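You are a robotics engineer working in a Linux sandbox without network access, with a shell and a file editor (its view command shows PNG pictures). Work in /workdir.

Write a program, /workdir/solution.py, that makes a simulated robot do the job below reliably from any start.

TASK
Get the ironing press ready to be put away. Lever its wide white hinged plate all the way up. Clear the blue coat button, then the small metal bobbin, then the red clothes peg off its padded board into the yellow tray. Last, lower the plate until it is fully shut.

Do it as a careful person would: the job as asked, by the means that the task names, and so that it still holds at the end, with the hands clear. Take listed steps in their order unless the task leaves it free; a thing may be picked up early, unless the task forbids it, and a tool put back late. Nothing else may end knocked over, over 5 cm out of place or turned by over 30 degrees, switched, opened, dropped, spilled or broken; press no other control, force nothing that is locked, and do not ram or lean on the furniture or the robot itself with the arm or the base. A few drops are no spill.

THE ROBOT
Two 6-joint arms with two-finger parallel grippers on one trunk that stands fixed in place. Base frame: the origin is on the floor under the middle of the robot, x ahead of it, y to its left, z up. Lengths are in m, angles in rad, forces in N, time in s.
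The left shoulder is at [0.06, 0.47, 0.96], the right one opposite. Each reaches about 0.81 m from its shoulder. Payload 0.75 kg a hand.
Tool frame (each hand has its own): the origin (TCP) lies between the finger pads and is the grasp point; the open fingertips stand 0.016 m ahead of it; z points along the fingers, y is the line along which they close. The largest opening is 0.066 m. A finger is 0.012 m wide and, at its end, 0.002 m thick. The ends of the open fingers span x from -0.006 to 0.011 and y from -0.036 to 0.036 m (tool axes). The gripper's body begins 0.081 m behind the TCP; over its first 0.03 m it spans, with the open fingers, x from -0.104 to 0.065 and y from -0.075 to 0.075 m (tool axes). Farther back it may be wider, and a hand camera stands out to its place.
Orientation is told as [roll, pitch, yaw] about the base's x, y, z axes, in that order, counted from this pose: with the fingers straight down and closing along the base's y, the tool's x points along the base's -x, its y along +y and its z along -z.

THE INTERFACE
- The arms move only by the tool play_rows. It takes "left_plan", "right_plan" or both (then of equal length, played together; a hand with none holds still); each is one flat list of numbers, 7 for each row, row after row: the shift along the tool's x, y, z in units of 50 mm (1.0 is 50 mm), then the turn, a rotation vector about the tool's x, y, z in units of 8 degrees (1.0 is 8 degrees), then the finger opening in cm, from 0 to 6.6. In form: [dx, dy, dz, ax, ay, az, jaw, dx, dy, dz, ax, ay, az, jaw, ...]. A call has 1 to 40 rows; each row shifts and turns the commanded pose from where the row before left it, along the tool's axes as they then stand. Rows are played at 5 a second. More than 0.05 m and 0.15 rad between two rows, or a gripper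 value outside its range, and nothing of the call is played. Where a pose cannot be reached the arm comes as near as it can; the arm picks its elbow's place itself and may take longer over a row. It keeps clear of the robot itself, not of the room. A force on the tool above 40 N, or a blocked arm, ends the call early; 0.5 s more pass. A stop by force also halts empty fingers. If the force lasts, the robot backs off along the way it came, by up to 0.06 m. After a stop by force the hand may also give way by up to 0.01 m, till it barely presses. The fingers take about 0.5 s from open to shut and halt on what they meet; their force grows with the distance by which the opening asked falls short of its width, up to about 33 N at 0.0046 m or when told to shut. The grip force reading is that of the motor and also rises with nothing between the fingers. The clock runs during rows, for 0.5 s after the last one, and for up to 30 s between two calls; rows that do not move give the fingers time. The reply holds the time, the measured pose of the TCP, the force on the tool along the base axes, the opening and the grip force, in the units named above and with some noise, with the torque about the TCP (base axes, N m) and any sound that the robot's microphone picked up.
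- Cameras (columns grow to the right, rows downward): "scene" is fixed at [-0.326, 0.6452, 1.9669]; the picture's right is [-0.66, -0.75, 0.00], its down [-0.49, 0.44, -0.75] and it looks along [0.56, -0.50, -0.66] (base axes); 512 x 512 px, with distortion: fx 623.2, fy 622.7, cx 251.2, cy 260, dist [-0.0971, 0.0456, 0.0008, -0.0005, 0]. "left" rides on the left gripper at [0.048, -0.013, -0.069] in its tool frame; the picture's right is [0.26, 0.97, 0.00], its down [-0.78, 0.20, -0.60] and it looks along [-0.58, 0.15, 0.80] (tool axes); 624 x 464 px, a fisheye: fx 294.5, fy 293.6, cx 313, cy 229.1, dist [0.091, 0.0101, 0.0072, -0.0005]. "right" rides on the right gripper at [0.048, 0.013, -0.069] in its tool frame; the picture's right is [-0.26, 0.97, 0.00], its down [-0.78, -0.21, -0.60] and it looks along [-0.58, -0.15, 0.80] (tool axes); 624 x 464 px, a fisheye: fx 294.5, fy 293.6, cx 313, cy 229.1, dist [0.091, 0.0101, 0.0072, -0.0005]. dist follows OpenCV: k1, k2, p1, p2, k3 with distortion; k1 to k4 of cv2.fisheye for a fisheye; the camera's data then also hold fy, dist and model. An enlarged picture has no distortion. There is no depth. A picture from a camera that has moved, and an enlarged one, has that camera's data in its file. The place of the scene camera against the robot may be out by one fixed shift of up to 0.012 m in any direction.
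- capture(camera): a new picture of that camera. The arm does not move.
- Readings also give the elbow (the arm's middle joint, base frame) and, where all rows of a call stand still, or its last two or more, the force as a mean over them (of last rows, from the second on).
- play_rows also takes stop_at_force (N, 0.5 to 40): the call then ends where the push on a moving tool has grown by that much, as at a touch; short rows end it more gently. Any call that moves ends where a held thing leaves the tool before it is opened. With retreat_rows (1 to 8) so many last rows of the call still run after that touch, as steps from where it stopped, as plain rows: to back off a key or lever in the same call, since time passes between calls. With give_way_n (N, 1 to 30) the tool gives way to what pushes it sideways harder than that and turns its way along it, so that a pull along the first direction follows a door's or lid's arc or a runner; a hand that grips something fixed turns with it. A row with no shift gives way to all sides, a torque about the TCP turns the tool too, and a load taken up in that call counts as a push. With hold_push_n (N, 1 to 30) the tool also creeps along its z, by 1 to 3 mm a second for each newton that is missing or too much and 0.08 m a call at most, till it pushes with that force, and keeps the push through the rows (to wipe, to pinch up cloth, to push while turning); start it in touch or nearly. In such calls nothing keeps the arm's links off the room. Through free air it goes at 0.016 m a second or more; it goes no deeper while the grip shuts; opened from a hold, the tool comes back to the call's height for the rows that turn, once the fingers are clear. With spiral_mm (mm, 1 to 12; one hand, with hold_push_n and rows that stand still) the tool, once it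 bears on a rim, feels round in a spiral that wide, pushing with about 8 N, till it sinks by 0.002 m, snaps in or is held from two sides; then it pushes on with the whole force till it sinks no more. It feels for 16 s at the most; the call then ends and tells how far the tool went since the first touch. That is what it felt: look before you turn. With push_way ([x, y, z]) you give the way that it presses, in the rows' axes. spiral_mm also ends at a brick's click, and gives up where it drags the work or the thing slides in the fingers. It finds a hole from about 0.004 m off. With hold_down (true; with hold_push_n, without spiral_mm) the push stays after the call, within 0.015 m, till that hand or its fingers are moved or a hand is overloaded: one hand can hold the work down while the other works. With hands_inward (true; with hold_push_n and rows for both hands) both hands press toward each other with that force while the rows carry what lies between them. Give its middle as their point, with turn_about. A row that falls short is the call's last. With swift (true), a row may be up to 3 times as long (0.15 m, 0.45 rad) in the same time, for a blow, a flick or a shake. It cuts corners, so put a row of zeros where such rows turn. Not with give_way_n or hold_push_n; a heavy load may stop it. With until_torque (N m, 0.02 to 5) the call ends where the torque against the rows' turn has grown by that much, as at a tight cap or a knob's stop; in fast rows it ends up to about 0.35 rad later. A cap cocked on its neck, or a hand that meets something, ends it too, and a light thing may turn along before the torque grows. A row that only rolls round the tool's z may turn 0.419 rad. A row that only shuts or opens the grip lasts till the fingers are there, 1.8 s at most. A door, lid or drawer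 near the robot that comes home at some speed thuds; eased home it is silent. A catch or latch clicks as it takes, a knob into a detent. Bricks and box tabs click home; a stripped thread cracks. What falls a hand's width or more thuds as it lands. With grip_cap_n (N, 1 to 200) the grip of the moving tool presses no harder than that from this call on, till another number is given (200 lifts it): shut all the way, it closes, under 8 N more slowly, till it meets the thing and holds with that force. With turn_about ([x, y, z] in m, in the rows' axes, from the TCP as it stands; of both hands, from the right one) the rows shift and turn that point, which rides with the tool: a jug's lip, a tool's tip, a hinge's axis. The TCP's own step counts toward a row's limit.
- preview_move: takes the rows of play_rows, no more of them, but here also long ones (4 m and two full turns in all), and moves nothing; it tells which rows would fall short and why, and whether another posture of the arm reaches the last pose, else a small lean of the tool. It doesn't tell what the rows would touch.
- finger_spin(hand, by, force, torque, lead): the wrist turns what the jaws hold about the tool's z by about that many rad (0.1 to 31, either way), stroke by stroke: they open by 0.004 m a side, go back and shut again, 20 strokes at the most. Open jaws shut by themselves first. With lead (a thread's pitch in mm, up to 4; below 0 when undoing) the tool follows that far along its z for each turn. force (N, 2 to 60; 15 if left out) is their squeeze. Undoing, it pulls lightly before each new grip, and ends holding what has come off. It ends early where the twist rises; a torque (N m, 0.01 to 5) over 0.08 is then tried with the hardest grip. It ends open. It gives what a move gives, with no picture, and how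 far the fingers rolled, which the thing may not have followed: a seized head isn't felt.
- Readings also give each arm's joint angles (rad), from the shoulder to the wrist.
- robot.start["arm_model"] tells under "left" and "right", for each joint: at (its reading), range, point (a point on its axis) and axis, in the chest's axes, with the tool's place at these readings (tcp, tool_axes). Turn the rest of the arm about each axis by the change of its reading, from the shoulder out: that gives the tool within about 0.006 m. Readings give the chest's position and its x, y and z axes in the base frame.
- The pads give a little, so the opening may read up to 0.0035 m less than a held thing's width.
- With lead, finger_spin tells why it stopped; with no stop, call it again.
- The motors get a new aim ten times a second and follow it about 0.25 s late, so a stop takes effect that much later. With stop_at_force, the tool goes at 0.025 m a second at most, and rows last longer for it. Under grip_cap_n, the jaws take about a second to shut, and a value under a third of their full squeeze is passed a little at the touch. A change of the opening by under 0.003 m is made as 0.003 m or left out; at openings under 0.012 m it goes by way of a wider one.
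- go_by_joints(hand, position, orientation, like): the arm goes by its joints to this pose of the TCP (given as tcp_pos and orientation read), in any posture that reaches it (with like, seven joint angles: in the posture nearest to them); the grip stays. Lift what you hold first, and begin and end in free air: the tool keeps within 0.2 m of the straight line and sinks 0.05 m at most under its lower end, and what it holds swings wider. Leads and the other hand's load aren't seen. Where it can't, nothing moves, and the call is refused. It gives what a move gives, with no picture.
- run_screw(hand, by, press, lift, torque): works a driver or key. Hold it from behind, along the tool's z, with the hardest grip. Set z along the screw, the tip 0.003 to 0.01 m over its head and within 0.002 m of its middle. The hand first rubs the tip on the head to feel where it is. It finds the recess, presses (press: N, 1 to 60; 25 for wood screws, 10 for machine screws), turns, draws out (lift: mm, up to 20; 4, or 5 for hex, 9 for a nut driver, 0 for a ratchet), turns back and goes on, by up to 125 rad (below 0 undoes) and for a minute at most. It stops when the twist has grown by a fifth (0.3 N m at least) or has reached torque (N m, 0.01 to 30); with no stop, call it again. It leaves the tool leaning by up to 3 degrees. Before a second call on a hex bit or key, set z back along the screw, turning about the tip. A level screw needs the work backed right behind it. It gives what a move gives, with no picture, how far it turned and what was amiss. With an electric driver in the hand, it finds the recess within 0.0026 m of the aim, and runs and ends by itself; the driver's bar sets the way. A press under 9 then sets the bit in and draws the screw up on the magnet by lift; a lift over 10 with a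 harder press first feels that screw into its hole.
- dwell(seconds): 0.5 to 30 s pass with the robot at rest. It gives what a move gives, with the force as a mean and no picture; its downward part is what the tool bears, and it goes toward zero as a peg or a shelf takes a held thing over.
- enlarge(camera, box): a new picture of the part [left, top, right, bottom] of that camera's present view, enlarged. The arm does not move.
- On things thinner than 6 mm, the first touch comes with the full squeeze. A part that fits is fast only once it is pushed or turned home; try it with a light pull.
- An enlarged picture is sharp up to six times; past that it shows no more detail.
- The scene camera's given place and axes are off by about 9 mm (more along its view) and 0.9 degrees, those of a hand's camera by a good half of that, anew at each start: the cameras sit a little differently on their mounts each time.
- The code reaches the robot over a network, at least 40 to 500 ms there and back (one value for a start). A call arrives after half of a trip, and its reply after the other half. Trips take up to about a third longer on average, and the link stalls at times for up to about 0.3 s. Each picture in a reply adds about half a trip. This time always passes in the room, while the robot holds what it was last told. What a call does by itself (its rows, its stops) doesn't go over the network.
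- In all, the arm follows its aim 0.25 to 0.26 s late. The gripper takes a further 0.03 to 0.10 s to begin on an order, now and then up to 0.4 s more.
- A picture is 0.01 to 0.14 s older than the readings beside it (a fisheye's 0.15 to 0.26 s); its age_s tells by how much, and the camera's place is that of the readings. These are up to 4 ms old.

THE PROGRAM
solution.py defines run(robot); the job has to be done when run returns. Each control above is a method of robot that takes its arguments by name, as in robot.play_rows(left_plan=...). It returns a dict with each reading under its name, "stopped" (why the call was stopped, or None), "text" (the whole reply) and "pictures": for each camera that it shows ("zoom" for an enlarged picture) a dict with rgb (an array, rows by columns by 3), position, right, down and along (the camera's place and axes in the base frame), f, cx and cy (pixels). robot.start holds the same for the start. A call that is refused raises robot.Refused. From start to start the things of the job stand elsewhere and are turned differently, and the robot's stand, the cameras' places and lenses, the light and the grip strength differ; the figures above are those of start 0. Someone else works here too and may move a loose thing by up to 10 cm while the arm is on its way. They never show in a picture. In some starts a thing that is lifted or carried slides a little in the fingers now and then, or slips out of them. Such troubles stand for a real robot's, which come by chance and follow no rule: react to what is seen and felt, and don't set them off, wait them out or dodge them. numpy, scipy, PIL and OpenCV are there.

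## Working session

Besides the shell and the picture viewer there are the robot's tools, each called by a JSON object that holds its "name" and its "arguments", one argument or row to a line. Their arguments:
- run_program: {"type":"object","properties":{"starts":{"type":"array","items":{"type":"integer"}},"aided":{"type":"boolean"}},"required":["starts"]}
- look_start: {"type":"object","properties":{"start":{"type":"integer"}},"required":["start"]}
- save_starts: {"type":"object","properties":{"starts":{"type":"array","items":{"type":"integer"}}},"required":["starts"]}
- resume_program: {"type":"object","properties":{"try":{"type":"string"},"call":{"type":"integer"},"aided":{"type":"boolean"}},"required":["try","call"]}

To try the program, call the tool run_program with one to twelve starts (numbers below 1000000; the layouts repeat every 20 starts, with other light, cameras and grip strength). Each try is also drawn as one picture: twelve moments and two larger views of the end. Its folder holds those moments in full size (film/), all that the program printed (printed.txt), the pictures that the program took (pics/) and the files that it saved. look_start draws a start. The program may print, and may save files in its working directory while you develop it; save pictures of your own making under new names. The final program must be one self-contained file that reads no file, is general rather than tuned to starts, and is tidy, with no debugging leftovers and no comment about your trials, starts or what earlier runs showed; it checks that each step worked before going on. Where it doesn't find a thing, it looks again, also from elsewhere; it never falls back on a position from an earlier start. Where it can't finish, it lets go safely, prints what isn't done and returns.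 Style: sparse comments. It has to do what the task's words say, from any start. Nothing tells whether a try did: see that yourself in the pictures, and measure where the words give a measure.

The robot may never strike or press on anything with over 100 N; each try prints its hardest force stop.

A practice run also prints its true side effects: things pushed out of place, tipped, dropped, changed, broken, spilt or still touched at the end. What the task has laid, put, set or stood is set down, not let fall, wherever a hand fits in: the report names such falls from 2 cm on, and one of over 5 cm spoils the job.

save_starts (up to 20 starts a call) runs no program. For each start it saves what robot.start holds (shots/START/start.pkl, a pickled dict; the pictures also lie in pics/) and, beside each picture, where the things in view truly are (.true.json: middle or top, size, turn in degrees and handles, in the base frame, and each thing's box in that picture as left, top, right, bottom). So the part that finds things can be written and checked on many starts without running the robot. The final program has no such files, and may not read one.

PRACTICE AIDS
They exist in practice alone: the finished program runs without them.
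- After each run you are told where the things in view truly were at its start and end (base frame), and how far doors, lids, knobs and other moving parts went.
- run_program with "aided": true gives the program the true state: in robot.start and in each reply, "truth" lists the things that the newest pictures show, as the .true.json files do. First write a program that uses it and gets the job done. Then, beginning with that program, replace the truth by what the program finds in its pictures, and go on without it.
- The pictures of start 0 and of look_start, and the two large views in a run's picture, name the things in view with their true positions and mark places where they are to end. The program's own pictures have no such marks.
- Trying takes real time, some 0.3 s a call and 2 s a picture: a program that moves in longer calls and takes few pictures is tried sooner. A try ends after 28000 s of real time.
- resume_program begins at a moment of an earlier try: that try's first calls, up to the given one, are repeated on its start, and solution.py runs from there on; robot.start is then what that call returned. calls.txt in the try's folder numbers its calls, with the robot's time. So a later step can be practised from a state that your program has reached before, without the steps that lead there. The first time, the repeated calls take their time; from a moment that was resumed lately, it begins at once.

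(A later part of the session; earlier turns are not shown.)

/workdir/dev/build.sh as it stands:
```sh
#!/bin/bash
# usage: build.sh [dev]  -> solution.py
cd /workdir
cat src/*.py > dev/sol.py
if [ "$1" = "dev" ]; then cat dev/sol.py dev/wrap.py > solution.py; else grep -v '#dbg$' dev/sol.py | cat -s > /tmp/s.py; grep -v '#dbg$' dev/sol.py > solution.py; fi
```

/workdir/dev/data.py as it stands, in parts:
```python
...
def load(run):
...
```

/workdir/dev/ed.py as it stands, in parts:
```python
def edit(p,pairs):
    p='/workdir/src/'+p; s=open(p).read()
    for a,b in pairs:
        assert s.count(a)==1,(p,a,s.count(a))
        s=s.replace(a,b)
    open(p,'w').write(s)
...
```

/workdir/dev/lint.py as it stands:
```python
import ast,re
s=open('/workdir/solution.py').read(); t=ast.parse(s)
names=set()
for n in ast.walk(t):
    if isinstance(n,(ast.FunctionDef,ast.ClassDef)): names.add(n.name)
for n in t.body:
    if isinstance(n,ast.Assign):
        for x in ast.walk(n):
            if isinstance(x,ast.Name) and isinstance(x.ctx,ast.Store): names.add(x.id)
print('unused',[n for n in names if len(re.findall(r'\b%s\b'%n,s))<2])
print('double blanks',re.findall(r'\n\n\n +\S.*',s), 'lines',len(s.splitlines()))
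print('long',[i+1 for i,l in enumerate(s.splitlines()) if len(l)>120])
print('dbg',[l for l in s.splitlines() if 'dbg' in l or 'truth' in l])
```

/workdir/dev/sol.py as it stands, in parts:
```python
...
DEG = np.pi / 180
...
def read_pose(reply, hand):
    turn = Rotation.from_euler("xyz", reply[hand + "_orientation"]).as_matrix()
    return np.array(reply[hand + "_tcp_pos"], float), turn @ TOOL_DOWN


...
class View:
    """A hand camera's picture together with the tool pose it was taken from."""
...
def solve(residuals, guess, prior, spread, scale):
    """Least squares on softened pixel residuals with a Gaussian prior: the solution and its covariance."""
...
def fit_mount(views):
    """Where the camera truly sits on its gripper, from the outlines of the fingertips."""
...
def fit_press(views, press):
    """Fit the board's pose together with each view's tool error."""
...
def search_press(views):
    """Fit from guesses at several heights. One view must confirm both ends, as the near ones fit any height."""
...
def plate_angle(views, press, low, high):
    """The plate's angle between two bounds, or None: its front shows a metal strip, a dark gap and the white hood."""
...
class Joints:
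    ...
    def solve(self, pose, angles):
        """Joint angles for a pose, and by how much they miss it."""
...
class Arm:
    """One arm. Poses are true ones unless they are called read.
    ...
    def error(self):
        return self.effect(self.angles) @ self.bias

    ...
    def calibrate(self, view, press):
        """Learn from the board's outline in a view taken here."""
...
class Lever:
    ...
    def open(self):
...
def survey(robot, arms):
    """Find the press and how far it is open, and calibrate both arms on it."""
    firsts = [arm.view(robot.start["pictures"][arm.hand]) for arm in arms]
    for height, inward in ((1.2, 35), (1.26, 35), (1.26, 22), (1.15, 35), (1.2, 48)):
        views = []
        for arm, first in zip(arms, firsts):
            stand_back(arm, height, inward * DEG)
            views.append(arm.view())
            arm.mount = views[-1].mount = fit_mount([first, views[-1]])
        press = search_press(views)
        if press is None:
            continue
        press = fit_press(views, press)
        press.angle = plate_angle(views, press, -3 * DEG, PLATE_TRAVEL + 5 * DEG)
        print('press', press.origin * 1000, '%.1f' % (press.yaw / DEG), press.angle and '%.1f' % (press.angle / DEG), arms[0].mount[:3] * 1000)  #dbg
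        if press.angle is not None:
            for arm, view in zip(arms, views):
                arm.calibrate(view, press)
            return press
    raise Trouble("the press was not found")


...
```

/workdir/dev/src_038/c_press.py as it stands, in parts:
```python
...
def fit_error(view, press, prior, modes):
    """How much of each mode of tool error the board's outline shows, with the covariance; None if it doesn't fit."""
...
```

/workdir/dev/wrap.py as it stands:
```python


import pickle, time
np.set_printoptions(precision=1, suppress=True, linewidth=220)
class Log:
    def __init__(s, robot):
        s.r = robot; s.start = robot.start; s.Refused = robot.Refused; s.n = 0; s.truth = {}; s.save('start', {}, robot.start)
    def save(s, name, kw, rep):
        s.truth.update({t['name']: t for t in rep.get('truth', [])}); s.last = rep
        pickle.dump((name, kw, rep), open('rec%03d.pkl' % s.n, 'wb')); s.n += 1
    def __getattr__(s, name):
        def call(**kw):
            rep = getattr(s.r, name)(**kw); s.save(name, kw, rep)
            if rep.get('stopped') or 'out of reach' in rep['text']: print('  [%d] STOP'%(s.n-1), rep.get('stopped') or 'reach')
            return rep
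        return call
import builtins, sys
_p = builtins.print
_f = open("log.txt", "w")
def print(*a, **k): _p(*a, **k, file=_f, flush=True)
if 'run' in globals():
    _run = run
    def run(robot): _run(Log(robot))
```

```bash
cd /workdir && bash dev/build.sh && head -42 runs/039_start73/log.txt | cut -c1-140; echo ...; tail -28 runs/039_start73/log.txt | cut -c1-160; echo; head -8 runs/033_start57/log.txt | cut -c1-140; tail -22 runs/033_start57/log.txt | head -8| cut -c1-140
```

```text
   guess [612. -36. 760.] [589.  -35.3 786.6] -0.03 [ 86.7 100.    0.   91.7  25.  100. ]
   guess [569.7 -24.6 820. ] [531.  -34.1 879.9] -0.03 [ 90.   94.1   0.   95.  100.  100. ]
   guess [540. -36. 880.] [506.9 -33.6 922.5] -0.29 [75.  94.7  0.  80.   0.  90.5]
   guess [524. -20. 900.] [506.5 -33.1 922.8] -0.29 [76.7 94.7  0.  81.7  0.  90.5]
   guess [476. -36. 980.] [505.6 -32.4 924.8] -0.30 [76.7 94.7  0.  83.3  0.  90.5]
press [506.8 -33.5 922.4] 0.9 22.3 [-3.8 -2.3 -2.4]
grip -0.20 held 23.5 true 25.0 F [ 6 12  3] w 0.0001 1.17 bz 0.887
grip -0.20 held 23.0 true 23.9 F [ 4  6 -3] w 0.0 1.18 bz 0.887
grip -0.20 held 18.4 true 23.8 F [ 6 10  0] w 0.0179 1.23 bz 0.887
grip -0.20 held 18.1 true 23.7 F [ 5 13  6] w 0.0151 1.27 bz 0.887
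   look: expected 22.3 seen 21.1 true 23.6 tipped -0.07 score 1.35
   shift [-24.3  76.1  24.1]
goal 21.1 push 12.0 sw -0.19 held 21.0 true 23.6 F [ 2 14 -9] w 0.0148 1.28 bz 0.887
goal 24.0 push 12.1 sw -0.11 held 23.3 true 26.0 F [ 1 18 -7] w 0.015 1.28 bz 0.887
goal 26.3 push 13.1 sw -0.05 held 25.9 true 28.6 F [ 2 20 -7] w 0.0151 1.30 bz 0.887
goal 28.9 push 13.8 sw 0.02 held 28.7 true 31.4 F [ 1 21 -5] w 0.0151 1.31 bz 0.887
goal 31.7 push 14.0 sw 0.10 held 31.9 true 34.6 F [ 2 21 -5] w 0.0152 1.31 bz 0.887
goal 34.9 push 13.8 sw 0.18 held 34.9 true 37.6 F [ 0 20 -3] w 0.0151 1.32 bz 0.887
goal 37.9 push 13.8 sw 0.26 held 37.9 true 40.7 F [ 2 21 -4] w 0.0149 1.32 bz 0.887
goal 40.9 push 13.8 sw 0.33 held 40.9 true 43.8 F [-1 16 -6] w 0.0149 1.32 bz 0.887
goal 43.9 push 13.8 sw 0.41 held 44.0 true 47.0 F [ 2 20 -1] w 0.0147 1.33 bz 0.887
goal 47.0 push 13.6 sw 0.50 held 47.0 true 50.0 F [ 0 17 -4] w 0.0145 1.33 bz 0.887
goal 50.0 push 13.7 sw 0.58 held 49.9 true 53.0 F [ 2 19 -1] w 0.0144 1.34 bz 0.887
   look: expected 49.9 seen 51.4 true 53.0 tipped 0.02 score 1.57
goal 52.9 push 13.8 sw 0.67 held 53.0 true 55.9 F [ 2 16 -1] w 0.0143 1.34 bz 0.887
   look: expected 51.4 seen 54.5 true 56.0 tipped 0.25 score 1.55
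goal 56.0 push 13.7 sw 0.77 held 55.7 true 58.7 F [-4 10 -6] w 0.0141 1.36 bz 0.887
   look: expected 54.5 seen 57.2 true 58.7 tipped 0.28 score 1.42
goal 58.7 push 14.1 sw 0.87 held 57.5 true 60.0 F [-20  -1  -9] w 0.0136 1.38 bz 0.888
   look: expected 57.2 seen 58.5 true 60.0 tipped 0.45 score 1.34
relaxed held 57.1 true 60.0 F [-9 -2 -4] w 0.0132 1.39 bz 0.887
left held 52.6 true 60.0 F [11 13  7] w 0.0502 1.58 bz 0.887
   look: expected 58.5 seen 58.4 true 60.0 tipped 0.04 score 1.54
   view (-0.26, 0.22, 0.16) (np.int64(46), np.float64(2.196899736534962))
      tray [-187.6  201.8  -85. ] 90.0 deg score 0.90 seen 1.00
      blue coat button [-60.   21.4   0. ] 0.95 on the board yaw 0 true [-60.  20.   2.]
      metal bobbin [-68.  101.1   0. ] 0.71 on the board yaw 0 true [-70. 100.   6.]
      red clothes peg [-84.5 190.9   0. ] 0.68 on the board yaw 90 true [-85. 190.   5.]
blue coat button left -51 24 0.4
   hover (np.int64(30), np.float64(0.6850696301412456)) [0.85, 0.83, 0.78, 0.04, 1.17, -0.02]
      blue coat button [-62.  20.   0.] 0.95 on the board yaw 0 true [-60.  20.   2.]
      touch 0.008 [ 0.7 -0.3  0.1] tip -0.0 [ 6.1 -6.1 10.4]
...
   yellow 1.00 of 16
   view (-0.26, 0.22, 0.16) (np.int64(51), np.float64(0.5543608267139591))
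      tray [-189.4  198.3  -85. ] -88.9 deg score 0.72 seen 1.00
      blue coat button [-168.3  178.5  -81. ] 0.79 in the tray yaw 0 true [-168.  178.  -79.]
      metal bobbin [-170.   227.5  -81. ] 0.88 in the tray yaw 0 true [-172.  226.  -75.]
      red clothes peg [-205.4  200.6  -81. ] 0.39 in the tray yaw -82 true [-207.  200.  -76.]
   view (-0.26, 0.22, 0.16) (np.int64(53), np.float64(0.46489938574892864))
      tray [-189.4  198.3  -85. ] -88.6 deg score 0.71 seen 1.00
      blue coat button [-168.3  178.5  -81. ] 0.79 in the tray yaw 0 true [-168.  178.  -79.]
      metal bobbin [-169.5  227.5  -81. ] 0.91 in the tray yaw 0 true [-172.  226.  -75.]
      red clothes peg [-206.9  201.6  -81. ] 0.38 in the tray yaw -80 true [-207.  200.  -76.]
   view (-0.26, 0.22, 0.16) (np.int64(46), np.float64(0.3826032218825151))
      tray [-189.4  198.3  -85. ] -88.8 deg score 0.72 seen 1.00
      blue coat button [-168.8  178.5  -81. ] 0.78 in the tray yaw 0 true [-168.  178.  -79.]
      metal bobbin [-169.5  227.5  -81. ] 0.92 in the tray yaw 0 true [-172.  226.  -75.]
      red clothes peg [-207.4  201.1  -81. ] 0.35 in the tray yaw -78 true [-207.  200.  -76.]
  [152] STOP stopped in row 7 (right hand): the force on the tool passed its limit at 40 N (the readings are from after the stop); the commanded pose is now the
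left held 51.8 true 60.0 F [10 11  7] w 0.0497 1.64 bz 0.806
   look: expected 58.4 seen 60.3 true 60.0 tipped 0.04 score 1.60
grip 0.83 held 57.8 true 59.6 F [-5  0 15] w 0.0 1.37 bz 0.806
  [164] STOP reach
  [165] STOP stopped in row 4 (right hand): the force on the tool passed its limit at 40 N (the readings are from after the stop); the commanded pose is now the
left held 55.1 true 57.5 F [12 12  7] w 0.0497 1.64 bz 0.806
   look: expected 60.3 seen 57.8 true 57.5 tipped 0.02 score 1.64
  [172] STOP stopped in row 7 (right hand): the force on the tool passed its limit at 40 N (the readings are from after the stop); the commanded pose is now the
left held 51.3 true 60.0 F [10 12  8] w 0.0505 1.61 bz 0.806
   look: expected 57.8 seen 60.5 true 60.0 tipped 0.02 score 1.56
Stopped because the plate would not shut fully. Not done: shut the plate.

   guess [588. -44. 760.] [572.4 -42.4 780.1] -0.05 [ 98.3 100.    0.   88.5  35.7  86.7]
   guess [572. -52. 780.] [572.2 -42.3 780.4] -0.05 [ 96.7 100.    0.   90.4  28.6  93.3]
   guess [529.9 -28.8 880. ] [522.3 -36.2 879.5] -0.04 [ 96.7 100.   12.5  96.3 100.  100. ]
   guess [508. -36. 900.] [522.3 -36.6 879.7] -0.04 [ 96.7 100.   12.5  94.4 100.  100. ]
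   guess [ 486.8 -154.   960. ] [ 476.5 -164.3  963.7] -0.03 [51.7 10.   0.  92.7 78.9  0. ]
press [521.9 -36.6 879.3] 0.5 25.6 [ 1.5 -3.5  4.7]
grip -0.18 held 24.9 true 24.6 F [8 7 0] w 0.0156 1.22 bz 0.887
   look: expected 25.6 seen 25.3 true 24.6 tipped -0.09 score 1.33
      metal bobbin [-165.   239.2  -81. ] 0.84 in the tray yaw 0 true [-168.  239.  -75.]
      red clothes peg [-186.7  216.9  -81. ] 0.59 in the tray yaw -5 true [-187.  215.  -76.]
   view (-0.26, 0.22, 0.16) (np.int64(44), np.float64(0.4123911203972779))
      tray [-188.2  214.5  -85. ] -88.8 deg score 0.77 seen 1.00
      blue coat button [-165.5  188.3  -81. ] 0.75 in the tray yaw 0 true [-165.  188.  -79.]
      metal bobbin [-165.   239.2  -81. ] 0.84 in the tray yaw 0 true [-168.  239.  -75.]
      red clothes peg [-186.7  215.4  -81. ] 0.57 in the tray yaw 0 true [-187.  215.  -76.]
grip 0.68 held 60.4 true 59.6 F [-9 -9  0] w 0.0134 1.28 bz 0.806
```

```bash
cd /workdir; cat dev/t40.py; grep -n "def search_press" -A18 src/c_press.py; cat runs/038_start73/pics/002_left.json | head -c 900; echo; ls runs/038_start73/pics | head -12; python - <<'E'
import pickle,glob,numpy as np,sys
sys.path.insert(0,'dev')
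from sol import *
np.set_printoptions(precision=4,suppress=True)
for run in ['039_start73','033_start57','033_start65','022_start24','029_start45']:
    s=pickle.load(open('runs/%s/rec000.pkl'%run,'rb'))[2]
    for h in ('left','right'):
        v=View(s['pictures'][h],read_pose(s,h),0.066,np.zeros(6),np.zeros(6)); print(run,h,v.seat[0],v.seat[1].ravel())
E
```

```text
from data import *
import sol, sys
from multiprocessing import Pool
import io, contextlib
def f(run):
    o=io.StringIO()
    with contextlib.redirect_stdout(o):
        V=load(run); ks=[k for k in V if isinstance(k,int)][:2]; views=[V[k] for k in ks]
        for v in views: v.mount=fit_mount([V[v.hand],v])
        t=time.time(); p=search_press(views); print(run,ks,p and p.origin*1000,'%.1f'%(time.time()-t))
    return o.getvalue()
runs=sys.argv[1:]
with Pool(4) as P:
    for s in P.map(f,runs): print(s,end='')
109:def search_press(views):
110-    """Fit from guesses at several heights. One view must confirm both ends, as the near ones fit any height."""
111-    best = (0.55, None)
112-    for low in np.arange(0.72, 1.0, 0.06):
113-        guess, trials = guess_press(views, low + np.array([0, 0.02, 0.04])), [copy(view) for view in views]
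114-        if guess is None:
115-            continue
116-        press = fit_press(trials, guess)
117-        shares = np.array([agreement(view, press) for view in trials])
118-        print('   guess', guess.origin * 1000, press.origin * 1000, '%.2f' % agreement.d, shares.ravel() * 100)  #dbg
119-        if (shares > 0.55).all(1).any() and shares.mean() > best[0]:
120-            best = shares.mean(), press
121-    return best[1]
122-
123-
124-def fit_error(view, press, prior, modes):
125-    """How much of each mode of tool error the board's outline shows, with the covariance; None if it doesn't fit."""
126-    free, amounts = view.free(), np.linalg.solve(modes, view.error - prior)
127-    first = np.clip(800 * np.linalg.norm(modes[3:]), 10, 30)
{"position": [0.1795, 0.2289, 1.2354], "right": [0.3761, 0.9195, -0.1136], "down": [0.4213, -0.0605, 0.9049], "along": [0.8252, -0.3882, -0.4102], "f": 294.5, "cx": 313.0, "cy": 229.1, "fy": 293.6, "dist": [0.091, 0.0101, 0.0072, -0.0005], "model": "fisheye", "age_s": 0.23}
000_left.json
000_left.png
000_right.json
000_right.png
000_scene.json
000_scene.png
002_left.json
002_left.png
005_right.json
005_right.png
008_right.json
008_right.png
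039_start73 left [ 0.047  -0.0124 -0.0707] [ 0.2554 -0.7761 -0.5766  0.9668  0.2047  0.1527 -0.0005 -0.5965  0.8026]
039_start73 right [ 0.0474  0.0132 -0.0696] [-0.2572 -0.7752 -0.577   0.9664 -0.2068 -0.1529 -0.0008 -0.5969  0.8023]
033_start57 left [ 0.0464 -0.0125 -0.0707] [ 0.2562 -0.7766 -0.5756  0.9666  0.2063  0.1519  0.0007 -0.5953  0.8035]
033_start57 right [ 0.0472  0.0135 -0.0694] [-0.2555 -0.7764 -0.5761  0.9668 -0.2044 -0.1532  0.0012 -0.5961  0.8029]
033_start65 left [ 0.0474 -0.0119 -0.0704] [ 0.2556 -0.7758 -0.577   0.9668  0.2038  0.1542 -0.002  -0.5972  0.8021]
033_start65 right [ 0.048   0.0137 -0.0693] [-0.2571 -0.7761 -0.5758  0.9664 -0.207  -0.1525 -0.0008 -0.5957  0.8032]
022_start24 left [ 0.0475 -0.0134 -0.0699] [ 0.256  -0.7754 -0.5773  0.9667  0.2068  0.1511  0.0022 -0.5967  0.8025]
022_start24 right [ 0.0469  0.012  -0.0694] [-0.256  -0.7756 -0.5771  0.9667 -0.2049 -0.1535  0.0008 -0.5971  0.8022]
029_start45 left [ 0.0479 -0.0135 -0.0703] [ 0.2543 -0.7758 -0.5775  0.9671  0.2038  0.1522 -0.0004 -0.5972  0.8021]
029_start45 right [ 0.0474  0.012  -0.0692] [-0.2581 -0.7758 -0.5757  0.9661 -0.2069 -0.1543  0.0005 -0.596   0.803 ]
```

```bash
cd /workdir/dev && cat > t70.py <<'E'
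import glob, json, sys, io, contextlib, pickle, time, os, re
import numpy as np, cv2
from multiprocessing import Pool
from sol import *
import sol
np.set_printoptions(precision=1, suppress=True, linewidth=200)
SEAT = {'left': (np.array([.0473, -.0127, -.0704]), np.array([0.2554, -0.7758, -0.577, 0.9668, 0.2047, 0.1527, 0, -0.5965, 0.8026]).reshape(3, 3)),
        'right': (np.array([.0474, .0129, -.0694]), np.array([-0.2568, -0.7758, -0.576, 0.9664, -0.206, -0.1532, 0, -0.5965, 0.8026]).reshape(3, 3))}
LAY = {0:(.59,.01),1:(.54,-.04),2:(.59,-.09),3:(.59,-.04),4:(.59,-.04),5:(.59,-.09),6:(.59,-.09),7:(.54,.01),8:(.59,-.04),9:(.59,-.04),10:(.59,.01),11:(.54,-.09),12:(.54,.01),13:(.54,-.04),14:(.54,-.09),15:(.54,.01),16:(.54,-.04),17:(.54,-.04),18:(.54,-.04),19:(.54,-.04)}
def load(f, hand):
    p = json.load(open(f[:-4] + '.json')); p['rgb'] = cv2.imread(f)[:, :, ::-1].copy()
    u, _, vt = np.linalg.svd(np.array([p[k] for k in ('right', 'down', 'along')]).T @ SEAT[hand][1].T); R = u @ vt
    return View(p, (np.array(p['position']) - R @ SEAT[hand][0], R), 0.066, np.zeros(6), np.zeros(6))
def views_of(run):
    views = []
    for hand in ('left', 'right'):
        fs = sorted(glob.glob(run + '/pics/*_%s.png' % hand))
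        first, v = load(fs[0], hand), load(fs[1], hand)
        v.mount = fit_mount([first, v]); views.append(v)
    return views
def truth(run):
    x, y = LAY[int(run.split('start')[1]) % 20]
    return np.array([x - 0.01, y, 0.885])
def f(run):
    o = io.StringIO()
    with contextlib.redirect_stdout(o):
        views = views_of(run)
        p = search_press(views)
    guesses = [l for l in o.getvalue().splitlines() if 'guess' in l]
    if p is None: return '%s NONE\n%s' % (run, '\n'.join(guesses))
    zs = [float(re.findall(r'\[([^\]]*)\]', l)[1].split()[2]) for l in guesses]
    good = sum(abs(z - p.origin[2] * 1000) < 3 for z in zs)
    ang = plate_angle(views, p, -3 * DEG, 65 * DEG)
    q = fit_press([View(v.picture, v.pose, .066, v.mount, np.zeros(6)) for v in views], p)
    return '%s err %s yaw %.1f good %d angle %s | refit jump %.1f' % (run[8:], (p.origin - truth(run)) * 1000, p.yaw / DEG, good, ang and round(ang / DEG, 1), 1000 * np.linalg.norm(q.origin - p.origin))
if __name__ == '__main__':
    runs = {}
    for r in sorted(glob.glob('../runs/0[1-9]*')):
        n = int(r.split('/')[-1][:3])
        if n >= 15 and n not in (34, 35, 36, 37) and len(glob.glob(r + '/pics/*_right.png')) > 1: runs[int(r.split('start')[1])] = r
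    with Pool(4) as P:
        for s in P.imap(f, [runs[k] for k in sorted(runs)]): print(s, flush=True)
E
python - <<'E'
from ed import edit
edit('c_press.py', [
("""    best = (0.55, None)
    for low in""", """    best = (0.55, None, views)
    for low in"""),
("""            best = shares.mean(), press
    return best[1]""", """            best = shares.mean(), press, trials
    for view, trial in zip(views, best[2]):
        view.error = trial.error
    return best[1]"""),
])
edit('f_job.py', [("        press = fit_press(views, press)\n", "")])
E
cd .. && bash dev/build.sh && cd dev && nproc && OMP_NUM_THREADS=1 timeout 570 python t70.py
```

```text
2
018_start0 err [ 2.6 -1.9 -1.9] yaw -0.6 good 2 angle 25.0 | refit jump 0.4
018_start1 err [-12.4  10.4  -7.3] yaw 2.2 good 2 angle 25.8 | refit jump 0.5
021_start2 err [-4.   1.3 -5.8] yaw 0.3 good 2 angle 25.4 | refit jump 0.2
017_start3 err [-10.   11.5  -6.5] yaw 2.9 good 3 angle 25.3 | refit jump 0.4
021_start5 err [  2.9 -11.9 -14.3] yaw -1.1 good 3 angle 25.8 | refit jump 1.9
018_start7 err [ 16.9 -15.5  -4.2] yaw -1.5 good 2 angle 25.2 | refit jump 0.1
021_start8 err [-1.7 -2.3 -5.7] yaw 0.5 good 2 angle 25.3 | refit jump 5.7
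018_start10 err [-8.3  4.7 -7.5] yaw 0.1 good 2 angle 25.3 | refit jump 0.4
019_start11 err [  7.8 -10.4  -2.2] yaw -1.9 good 2 angle 25.0 | refit jump 0.3
021_start14 err [ 1.3 10.6  6.3] yaw -0.3 good 2 angle 24.6 | refit jump 12.6
022_start24 err [ 2.6  5.7 -1.6] yaw 1.3 good 3 angle 25.1 | refit jump 0.2
../runs/022_start26 NONE
   guess [708. -84. 760.] [659.  -90.9 803.7] -0.03 [ 83.   96.    0.   91.7  18.2 100. ]
   guess [ 676. -100.  800.] [658.  -91.3 804.6] -0.03 [ 78.7 100.    0.   91.7  13.6 100. ]
   guess [604. -68. 880.] [583.6 -81.2 892. ] -0.02 [ 70.3 100.    0.   95.   25.  100. ]
   guess [596. -76. 900.] [583.5 -81.2 892.4] -0.02 [ 73.  100.    0.   93.3  25.  100. ]
   guess [548. -60. 960.] [582.3 -79.9 893.8] -0.02 [ 78.4 100.    0.   91.7  25.  100. ]
022_start29 err [1.6 7.6 0.7] yaw 1.4 good 2 angle 24.9 | refit jump 0.4
022_start32 err [-2.9  2.   0.3] yaw -0.0 good 2 angle 25.5 | refit jump 1.8
022_start33 err [-0.5  8.4 -0.6] yaw 1.2 good 2 angle 25.1 | refit jump 1.0
022_start36 err [10.1 -5.2  1.5] yaw -0.1 good 2 angle 24.9 | refit jump 0.3
023_start40 err [ 0.1 -2.3 -3.1] yaw -0.6 good 2 angle 25.1 | refit jump 0.5
../runs/030_start41 NONE
   guess [596.5 -26.5 760. ] [568.3 -32.1 779.6] -0.05 [ 91.7 100.    0.   95.   33.3 100. ]
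   guess [587.7 -33.6 780. ] [568.1 -31.9 780.2] -0.05 [ 86.7 100.    0.   96.7  40.  100. ]
   guess [521.1 -21.6 880. ] [493.3 -27.5 917.6] -0.29 [76.7 93.8  0.  81.7  0.  95.2]
   guess [516. -28. 900.] [493.3 -27.7 918. ] -0.29 [ 78.3 100.    0.   81.7   0.  100. ]
   guess [ 460. -148. 1000.] [ 455.  -149.3  994.5] -0.23 [49.1 10.   0.  74.   0.   0. ]
031_start42 err [-3.1 -0.1 -4.5] yaw 0.1 good 2 angle 25.5 | refit jump 0.5
030_start43 err [-13.7  17.8  -3.4] yaw 3.0 good 3 angle 25.3 | refit jump 0.6
023_start44 err [ 2.2  5.5 -3.4] yaw 1.2 good 2 angle 25.3 | refit jump 0.8
031_start45 err [  2.9  -8.3 -12.5] yaw -0.9 good 3 angle 25.6 | refit jump 0.4
../runs/025_start46 NONE
   guess [700. -84. 760.] [659.2 -90.8 801.8] -0.01 [ 91.7 100.    0.   88.3  27.3 100. ]
   guess [ 676. -100.  800.] [659.  -90.5 803.7] -0.01 [ 90.  100.    0.   93.3  27.3 100. ]
   guess [604. -68. 880.] [630.6 -85.1 836.4] -0.03 [ 91.7 100.    0.   98.3   0.  100. ]
   guess [580. -68. 900.] [583.4 -78.6 893.5] -0.05 [ 88.3  93.1   0.   91.7  37.5 100. ]
   guess [549.2 -58.9 960. ] [581.4 -78.4 893.2] -0.06 [85.  96.6  0.  95.  25.  96. ]
029_start47 err [10.6 -8.4  2.6] yaw -1.2 good 2 angle 24.6 | refit jump 0.2
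029_start48 err [ 2.  -5.5 -5.2] yaw -0.1 good 2 angle 25.2 | refit jump 0.2
031_start49 err [2.2 6.1 0.4] yaw 0.9 good 2 angle 25.0 | refit jump 0.3
029_start50 err [-8.4  7.  -5.8] yaw 0.2 good 2 angle 25.2 | refit jump 0.4
027_start51 err [  8.7 -12.3  -3.5] yaw -2.2 good 2 angle 25.1 | refit jump 0.2
028_start52 err [-3.   3.3  2.3] yaw -0.1 good 3 angle 25.3 | refit jump 0.9
025_start53 err [ 2.2  6.3 -3.4] yaw 0.9 good 2 angle 25.2 | refit jump 0.3
031_start54 err [ 0.6 11.9  4.3] yaw 0.1 good 2 angle 24.9 | refit jump 0.5
025_start55 err [ 0.6  1.  -1.4] yaw 0.4 good 2 angle 25.4 | refit jump 0.3
032_start56 err [ 9.5 -3.2  1.4] yaw -0.2 good 1 angle 24.9 | refit jump 0.7
033_start57 err [-8.   4.2 -5.9] yaw 0.6 good 2 angle 25.6 | refit jump 1.1
033_start58 err [-6.5 11.5  2.3] yaw 1.5 good 3 angle 25.2 | refit jump 1.2
032_start59 err [ 5.5 -2.6 -4.8] yaw -0.5 good 2 angle 25.1 | refit jump 0.3
../runs/032_start60 NONE
   guess [681.9  20.8 760. ] [697.1  26.5 730.7] -0.03 [91.7 95.   0.  96.7  5.6 95. ]
   guess [656.4   7.4 780. ] [650.9  16.5 791.8] -0.06 [ 90.   95.2   0.   96.7  10.  100. ]
   guess [572.  12. 880.] [581.3   8.5 883.3] -0.05 [ 91.7 100.   12.5  98.3   0.  100. ]
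   guess [556.  12. 900.] [581.1   8.3 883.8] -0.05 [ 95.  100.   12.5 100.    0.  100. ]
   guess [524.   4. 960.] [556.    5.7 916.4] nan [85.  92.3  0.  91.7  0.  92. ]
032_start61 err [-12.5  11.3  -8.1] yaw 2.2 good 2 angle 25.9 | refit jump 0.4
032_start62 err [-3.2 -2.9 -6.4] yaw 0.1 good 2 angle 25.5 | refit jump 1.5
032_start63 err [-11.   11.7  -9.2] yaw 2.5 good 2 angle 25.6 | refit jump 0.5
032_start64 err [ 0.1  7.5 -1.2] yaw 1.3 good 2 angle 25.1 | refit jump 0.4
033_start65 err [  3.4 -11.6 -14.2] yaw -1.6 good 3 angle 25.8 | refit jump 0.8
038_start66 err [1.2 8.4 5.7] yaw 1.1 good 2 angle 24.7 | refit jump 0.5
038_start67 err [  2.3 -19.4  11. ] yaw -1.4 good 2 angle 24.5 | refit jump 5.1
038_start68 err [  8.1   0.4 -10.1] yaw 0.7 good 2 angle 25.4 | refit jump 0.9
038_start69 err [0.8 6.5 0.4] yaw 1.3 good 2 angle 25.1 | refit jump 0.7
038_start70 err [-10.2   3.7  -7.6] yaw -0.2 good 1 angle 25.8 | refit jump 12.5
038_start71 err [  7.3 -12.1  -4.5] yaw -2.2 good 2 angle 25.2 | refit jump 0.9
038_start72 err [-1.2  2.1  0.6] yaw -0.3 good 2 angle 25.3 | refit jump 0.3
039_start73 err [ 1.1  6.5 -5.4] yaw 1.1 good 1 angle 25.5 | refit jump 48.9
038_start74 err [2.9 9.3 6.2] yaw -0.1 good 2 angle 24.4 | refit jump 0.6
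038_start75 err [ 1.3  1.5 -0.2] yaw 0.2 good 1 angle 25.3 | refit jump 0.2
038_start76 err [13.8 -9.5 -1. ] yaw -0.5 good 2 angle 24.9 | refit jump 0.6
038_start77 err [-11.1   3.7  -4.8] yaw 0.8 good 2 angle 25.6 | refit jump 0.8Traceback (most recent call last):
  File "<stdin>", line 12, in <module>
  File "/workdir/dev/ed.py", line 4, in edit
    assert s.count(a)==1,(p,a,s.count(a))
           ^^^^^^^^^^^^^
AssertionError: ('/workdir/src/f_job.py', '        press = fit_press(views, press)\n', 0)
numpy/_core/fromnumeric.py:3860: RuntimeWarning: Mean of empty slice.
  return _methods._mean(a, axis=axis, dtype=dtype,
numpy/_core/_methods.py:144: RuntimeWarning: invalid value encountered in divide
  ret = ret.dtype.type(ret / rcount)
numpy/_core/fromnumeric.py:3860: RuntimeWarning: Mean of empty slice.
  return _methods._mean(a, axis=axis, dtype=dtype,
numpy/_core/_methods.py:144: RuntimeWarning: invalid value encountered in divide
  ret = ret.dtype.type(ret / rcount)
```

```bash
cd /workdir/dev && python - <<'E'
from ed import edit
edit('z_run.py', [("        press = fit_press(views, press)\n", "")])
E
cd .. && bash dev/build.sh && sed -n '/^def fit_error/,/^def tipping/p' src/c_press.py && cd dev && cat > t71.py <<'E'
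from t70 import *
class R: start = pickle.load(open('../runs/039_start73/rec000.pkl', 'rb'))[2]
def g(run):
    name = '/tmp/sv_%s.pkl' % run.split('/')[-1]
    with contextlib.redirect_stdout(io.StringIO()):
        if os.path.exists(name): views, p = pickle.load(open(name, 'rb'))
        else:
            views = views_of(run); p = search_press(views); pickle.dump((views, p), open(name, 'wb'))
        if p is None: return run + ' NONE'
        p.angle = plate_angle(views, p, -3 * DEG, 65 * DEG)
        out = run[8:]
        for hand, v in zip(('left', 'right'), views):
            arm = Arm(R, hand); arm.angles = arm.joints.solve(v.pose, arm.angles)[0]; arm.read = v.pose
            was = v.error.copy(); ok = arm.calibrate(v, p); d = v.error - was
            out += ' | %s %s d %.1f mm %.2f deg n %s' % (hand, ok, 1000 * np.linalg.norm(d[:3]), np.linalg.norm(d[3:]) / DEG, fit_error.n[0])
    return out
if __name__ == '__main__':
    runs = {}
    for r in sorted(glob.glob('../runs/0[1-9]*')):
        n = int(r.split('/')[-1][:3])
        if 15 <= n < 40 and n not in (34, 35, 36, 37) and len(glob.glob(r + '/pics/*_right.png')) > 1: runs[int(r.split('start')[1])] = r
    with Pool(2) as P:
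        for s in P.imap(g, [runs[k] for k in sorted(runs)]): print(s, flush=True)
E
OMP_NUM_THREADS=1 timeout 570 python -W ignore t71.py
```

```text
def fit_error(view, press, prior, modes):
    """How much of each mode of tool error the board's outline shows, with the covariance; None if it doesn't fit."""
    free, amounts = view.free(), np.linalg.solve(modes, view.error - prior)
    first = np.clip(800 * np.linalg.norm(modes[3:]), 10, 30)
    for reach, scale in ((first, first / 4), (8, 2), (4, 0.7)):
        points, edges = board_edges(view, press, reach, free)

        def residuals(trial):
            return misfit(view, press.to_base(points), edges, view.camera(prior + modes @ trial))
        amounts, covariance = solve(residuals, amounts, 0, np.ones(6), scale)
        view.error = prior + modes @ amounts
    fit_error.n = np.sum(abs(residuals(amounts)) < 1), np.linalg.norm(amounts)  #dbg
    if np.sum(abs(residuals(amounts)) < 1) < 20 or np.linalg.norm(amounts) > 5:
        view.error = prior
        return None
    return amounts, covariance


def tipping(view, press):
018_start0 | left True d 0.7 mm 0.09 deg n 81 | right True d 1.2 mm 0.10 deg n 92
018_start1 | left True d 3.7 mm 0.59 deg n 74 | right True d 4.4 mm 0.46 deg n 94
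021_start2 | left True d 3.7 mm 0.36 deg n 85 | right True d 2.4 mm 0.24 deg n 94
017_start3 | left True d 2.9 mm 0.40 deg n 79 | right True d 1.2 mm 0.14 deg n 104
021_start5 | left True d 0.8 mm 0.09 deg n 90 | right True d 1.0 mm 0.10 deg n 102
018_start7 | left True d 8.8 mm 1.22 deg n 78 | right True d 4.6 mm 0.54 deg n 95
021_start8 | left True d 10.0 mm 0.38 deg n 83 | right True d 1.6 mm 0.14 deg n 98
018_start10 | left True d 6.2 mm 0.58 deg n 85 | right True d 2.7 mm 0.26 deg n 95
019_start11 | left True d 2.3 mm 0.37 deg n 77 | right True d 1.0 mm 0.14 deg n 94
021_start14 | left True d 6.9 mm 0.65 deg n 73 | right True d 0.7 mm 0.11 deg n 93
022_start24 | left True d 1.0 mm 0.14 deg n 80 | right True d 1.5 mm 0.17 deg n 97
../runs/022_start26 NONE
022_start29 | left True d 4.6 mm 0.31 deg n 77 | right True d 4.8 mm 0.42 deg n 96
022_start32 | left True d 6.4 mm 1.01 deg n 75 | right True d 4.3 mm 0.45 deg n 100
022_start33 | left True d 3.1 mm 0.46 deg n 74 | right True d 2.4 mm 0.22 deg n 98
022_start36 | left True d 3.3 mm 0.53 deg n 72 | right True d 1.9 mm 0.28 deg n 88
023_start40 | left True d 0.9 mm 0.09 deg n 83 | right True d 1.3 mm 0.13 deg n 87
../runs/030_start41 NONE
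031_start42 | left True d 4.6 mm 0.35 deg n 88 | right True d 4.3 mm 0.45 deg n 86
030_start43 | left True d 5.5 mm 0.50 deg n 66 | right True d 1.4 mm 0.14 deg n 99
023_start44 | left True d 1.7 mm 0.22 deg n 70 | right True d 2.6 mm 0.32 deg n 90
031_start45 | left True d 1.7 mm 0.26 deg n 85 | right True d 1.8 mm 0.20 deg n 101
../runs/025_start46 NONE
029_start47 | left True d 8.7 mm 1.04 deg n 76 | right True d 2.7 mm 0.42 deg n 93
029_start48 | left True d 5.9 mm 0.38 deg n 79 | right True d 1.3 mm 0.13 deg n 103
031_start49 | left True d 3.7 mm 0.36 deg n 85 | right True d 4.2 mm 0.40 deg n 98
029_start50 | left True d 5.8 mm 0.54 deg n 84 | right True d 3.5 mm 0.31 deg n 95
027_start51 | left True d 2.4 mm 0.38 deg n 83 | right True d 0.9 mm 0.12 deg n 91
028_start52 | left True d 5.7 mm 0.90 deg n 70 | right True d 4.0 mm 0.42 deg n 95
025_start53 | left True d 4.6 mm 0.44 deg n 78 | right True d 2.0 mm 0.18 deg n 95
031_start54 | left True d 5.8 mm 0.42 deg n 73 | right True d 1.2 mm 0.18 deg n 89
025_start55 | left True d 5.0 mm 0.77 deg n 79 | right True d 3.0 mm 0.46 deg n 94
032_start56 | left True d 4.3 mm 0.49 deg n 77 | right True d 2.0 mm 0.28 deg n 97
033_start57 | left True d 1.3 mm 0.12 deg n 76 | right True d 1.3 mm 0.19 deg n 86
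033_start58 | left True d 3.8 mm 0.52 deg n 70 | right True d 2.9 mm 0.27 deg n 93
032_start59 | left True d 1.6 mm 0.22 deg n 79 | right True d 3.6 mm 0.32 deg n 97
../runs/032_start60 NONE
032_start61 | left True d 2.0 mm 0.33 deg n 74 | right True d 3.8 mm 0.39 deg n 90
032_start62 | left True d 3.8 mm 0.32 deg n 92 | right True d 4.1 mm 0.44 deg n 85
032_start63 | left True d 3.3 mm 0.34 deg n 76 | right True d 1.2 mm 0.14 deg n 98
032_start64 | left True d 1.0 mm 0.13 deg n 77 | right True d 2.1 mm 0.21 deg n 91
033_start65 | left True d 2.2 mm 0.30 deg n 73 | right True d 1.4 mm 0.14 deg n 96
038_start66 | left True d 3.4 mm 0.44 deg n 60 | right True d 2.4 mm 0.21 deg n 97
038_start67 | left True d 6.2 mm 0.94 deg n 77 | right True d 3.3 mm 0.53 deg n 85
038_start68 | left True d 6.2 mm 0.49 deg n 79 | right True d 1.7 mm 0.18 deg n 110
038_start69 | left True d 4.8 mm 0.26 deg n 70 | right True d 4.7 mm 0.41 deg n 101
038_start70 | left True d 5.6 mm 0.50 deg n 81 | right True d 2.4 mm 0.19 deg n 89
038_start71 | left True d 2.3 mm 0.36 deg n 80 | right True d 1.5 mm 0.19 deg n 89
038_start72 | left True d 6.5 mm 1.01 deg n 78 | right True d 4.1 mm 0.48 deg n 93
039_start73 | left True d 3.9 mm 0.58 deg n 68 | right True d 2.6 mm 0.26 deg n 96
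038_start74 | left True d 6.4 mm 0.48 deg n 76 | right True d 1.2 mm 0.19 deg n 95
038_start75 | left True d 5.5 mm 0.71 deg n 88 | right True d 3.3 mm 0.50 deg n 97
038_start76 | left True d 2.3 mm 0.36 deg n 67 | right True d 1.6 mm 0.19 deg n 96
038_start77 | left True d 1.5 mm 0.04 deg n 70 | right True d 1.0 mm 0.15 deg n 81
```

```bash
cd /workdir && bash dev/build.sh && python dev/lint.py && sed -n '/^def search_press/,/^def fit_error/p' solution.py && cd dev && timeout 550 python smoke.py 033_start57 ../solution.py 2>&1 | tail -3; cd .. && cp solution.py dev/solution_040.py && rm -rf dev/src_040 && cp -r src dev/src_040
```

```text
unused ['run']
double blanks [] lines 1454
long []
dbg []
def search_press(views):
    """Fit from guesses at several heights. One view must confirm both ends, as the near ones fit any height."""
    best = (0.55, None, views)
    for low in np.arange(0.72, 1.0, 0.06):
        guess, trials = guess_press(views, low + np.array([0, 0.02, 0.04])), [copy(view) for view in views]
        if guess is None:
            continue
        press = fit_press(trials, guess)
        shares = np.array([agreement(view, press) for view in trials])
        if (shares > 0.55).all(1).any() and shares.mean() > best[0]:
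            best = shares.mean(), press, trials
    for view, trial in zip(views, best[2]):
        view.error = trial.error
    return best[1]


def fit_error(view, press, prior, modes):
reached 150 of 151 calls 202 | Done: the button, the bobbin and the peg are in the tray, and the press is shut.
```

{"name": "run_program", "arguments": {
  "starts": [73],
  "aided": false
}}

```text
start 73: the program ran to its end; ended at 314 s after 171 calls; force stops 0; side effects: button was dropped, not set down; coat button was let fall 11 cm into its place; picture: runs/040_start73/film.png
truly, at the start (base frame, m): ironing press plate middle [0.54, -0.04, 0.998], turned to 25.0 degrees (shut 0.0, open 60.0); coat button middle [0.47, -0.02, 0.887], turned 90.0 degrees; battery tray middle [0.34, 0.16, 0.811], turned 90.0 degrees; empty bobbin middle [0.46, 0.06, 0.891], turned 90.0 degrees; clothes peg middle [0.445, 0.15, 0.89], turned 90.0 degrees; sewing machine stitch dial middle [0.498, 0.53, 1.0], turned to 0.0 degrees (shut 0.0, open 180.0); red thread spool middle [0.59, 0.53, 1.106], turned 90.0 degrees; sewing machine handwheel middle [0.57, 0.468, 1.02], turned to 0.0 degrees (shut 0.0, open 360.0); sewing machine run switch middle [0.497, 0.53, 0.905], turned to -0.0 degrees (shut 0.0, open 50.0); bobbin winder spindle middle [0.58, 0.65, 1.083], turned to 0.0 degrees (shut 0.0, open 360.0); sewing machine middle [0.545, 0.71, 0.97], turned -90.0 degrees
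truly, at the end (base frame, m): ironing press plate middle [0.536, -0.04, 0.921], turned to -0.0 degrees (shut 0.0, open 60.0); coat button middle [0.344, 0.135, 0.806], turned 52.0 degrees; battery tray middle [0.337, 0.165, 0.811], turned 91.0 degrees; empty bobbin middle [0.359, 0.189, 0.81], turned 133.0 degrees; clothes peg middle [0.341, 0.166, 0.809], turned 161.0 degrees
truly, parts that move: ironing press plate turns from 0 (shut) to 60 (open) degrees: 25 at the start, -0 to 60 on the way, -0 at the end; sewing machine stitch dial turns from 0 (shut) to 180 (open) degrees: 0 at the start, 0 to 0 on the way, 0 at the end; sewing machine handwheel turns from 0 (shut) to 360 (open) degrees: 0 at the start, 0 to 0 on the way, 0 at the end; sewing machine run switch turns from 0 (shut) to 50 (open) degrees: -0 at the start, -0 to -0 on the way, -0 at the end; bobbin winder spindle turns from 0 (shut) to 360 (open) degrees: 0 at the start, 0 to 0 on the way, 0 at the end; ironing press heating shoe turns from -2 (shut) to 2 (open) degrees: 0.7 at the start, 0 to 1.2 on the way, 0 at the end; right sewing drawer slides from 0 (shut) to 320 (open) mm: 0 at the start, 0 to 0 on the way, 0 at the end; ironing press heat dial turns from 0 (shut) to 180 (open) degrees: 0 at the start, 0 to 0 on the way, 0 at the end
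The blue coat button slipped out of the fingers.
The blue coat button slipped out of the fingers.
The blue coat button fell into the tray.
Done: the button, the bobbin and the peg are in the tray, and the press is shut.
```

```bash
cd /workdir; grep -a "slipped\|STOP\|set down" runs/039_start73/log.txt | cut -c1-120 | head; cat > dev/m2.py <<'E'
import cv2, glob, numpy as np, sys
run, lo, n = sys.argv[1], int(sys.argv[2]), int(sys.argv[3])
fs=[f for f in sorted(glob.glob('/workdir/runs/%s/pics/*.png'%run)) if int(f.split('/')[-1][:3])>=lo][:n]
ims=[]
for f in fs:
    im=cv2.resize(cv2.imread(f),(312,232),interpolation=cv2.INTER_AREA); cv2.putText(im,f.split('/')[-1][:-4],(4,16),0,0.55,(0,255,255),2); ims.append(im)
while len(ims)%5: ims.append(0*ims[0])
cv2.imwrite('/workdir/pics/v.png',np.vstack([np.hstack(ims[i:i+5]) for i in range(0,len(ims),5)]))
E
python dev/m2.py 040_start73 52 20; sed -n 38,110p runs/040_start73/calls.txt | awk '{d=$2-p; p=$2; printf "%s:%s%.1f ", $1, ($4=="capture"?"C":""), d}'; diff <(sed -n '/def deliver/,/def release/p' dev/src_025/g_clear.py) <(sed -n '/def deliver/,/def release/p' src/g_clear.py) | cut -c1-140; grep -n "def carry" -A14 dev/src_025/g_clear.py
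```

```text
   set down in the tray [-169.   176.5  -81. ] [-25. -19.] -5 24 0.9 0.0204
  [66] STOP stopped in row 7 (left hand): the held thing left the tool; the commanded pose is now the measured one
The blue coat button slipped out of the fingers.
   set down in the tray [-168.6  176.8  -81. ] [-25. -19.] -5 16 0.9 0.0206
   set down in the tray [-168.2  226.5  -81. ] [ 25. -19.] -5 16 0.7 0.0201
   set down in the tray [-206.7  198.3  -81. ] [ 0. 19.] -80 8 2.4 0.0131
  [152] STOP stopped in row 7 (right hand): the force on the tool passed its limit at 40 N (the readings are from after 
  [164] STOP reach
  [165] STOP stopped in row 4 (right hand): the force on the tool passed its limit at 40 N (the readings are from after 
  [172] STOP stopped in row 7 (right hand): the force on the tool passed its limit at 40 N (the readings are from after 
38:C60.5 39:1.9 40:C0.3 41:1.1 42:2.4 43:2.2 44:2.0 45:4.3 46:C0.3 47:2.4 48:2.5 49:C0.3 50:4.8 51:1.2 52:1.2 53:1.1 54:C0.3 55:1.8 56:1.4 57:1.2 58:1.1 59:2.2 60:C0.5 61:1.5 62:1.2 63:1.2 64:1.2 65:2.9 66:C0.3 67:2.6 68:1.3 69:2.2 70:7.0 71:0.9 72:1.6 73:1.5 74:2.6 75:2.0 76:C0.3 77:3.8 78:C0.2 79:4.3 80:C0.3 81:1.9 82:1.4 83:2.8 84:C0.3 85:2.9 86:1.4 87:2.5 88:4.4 89:C0.3 90:2.8 91:C0.3 92:2.6 93:1.1 94:1.5 95:1.6 96:2.8 97:2.1 98:C0.3 99:2.7 100:C0.3 101:4.0 102:C0.3 103:1.5 104:1.8 105:C0.3 106:2.6 107:1.3 108:2.0 109:6.4 110:C0.2 3c3
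<         scene, blocked = self.scene, []
---
>         scene, failed = self.scene, []
5c5
<         arm.go(shifted(arm.pose, 0.006 * Z), self.raised(standing(held), CARRY_HEIGHT), step=0.012)
---
>         arm.go(shifted(arm.pose, 0.006 * Z), self.way_out(standing(held))[0], step=0.012)
8c8
<                 print('   LOST IT')  #dbg
---
>                 print("The %s slipped out of the fingers." % kind.name)
10c10
<             place, stance = IN_TRAY, attempt < 6 and self.set_down_stance(arm, kind, held, IN_TRAY, blocked)
---
>             place, stance = IN_TRAY, attempt < 6 and self.set_down_stance(arm, kind, held, IN_TRAY, failed)
12c12
<                 place, stance = BOARD, self.set_down_stance(arm, kind, held, BOARD, blocked)
---
>                 place, stance = BOARD, self.set_down_stance(arm, kind, held, BOARD, failed)
16c16
<             if not self.carry(arm, stance) or (place == IN_TRAY and not self.tray_stayed(arm, scene.tray)) or arm.empty:
---
>             if not self.carry(arm, held, stance) or arm.empty or (place == IN_TRAY and not self.tray_stayed(arm)):
18,21c18
<             pose = standing(stance)
<             if not arm.go(self.raised(pose, CARRY_HEIGHT), self.raised(pose, LEVELS[place] + CARRY_HEIGHT), step=0.02):
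<                 continue
<             landed = arm.touch_down(pose, stance.point[2], 0.005 + 0.002 * attempt)
---
>             landed = not arm.empty and arm.touch_down(standing(stance), stance.point[2], 0.005 + 0.002 * attempt)
28c25
<             blocked.append(stance)
---
>             failed.append(stance)
166:    def carry(self, arm, stance):
167-        """Bring the held thing over a stance, keeping low."""
168-        start, hover = self.clear_above(arm), self.raised(standing(stance), CARRY_HEIGHT)
169-        return arm.go(start, self.before_plate(start), self.before_plate(hover), hover, step=0.02)
170-
171-    def tray_stayed(self, arm, tray):
172-        """Look for the tray with a full hand, which stays level; tell whether it is where it was."""
173-        tcp, axes = arm.pose
174-        for back, rise in ((0, 0), (0.04, 0.02), (0.10, 0.06)):
175-            if back:
176-                arm.go((tcp + back * unit(axes[:, 0] * [1, 1, 0]) + rise * Z, axes), step=0.02)
177-            if self.scene.search_tray(self.look(arm)):
178-                break
179-        now = self.scene.tray
180-        return np.linalg.norm(now.origin - tray.origin) < 0.006 and abs(np.sin(now.yaw - tray.yaw)) < 0.1
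```

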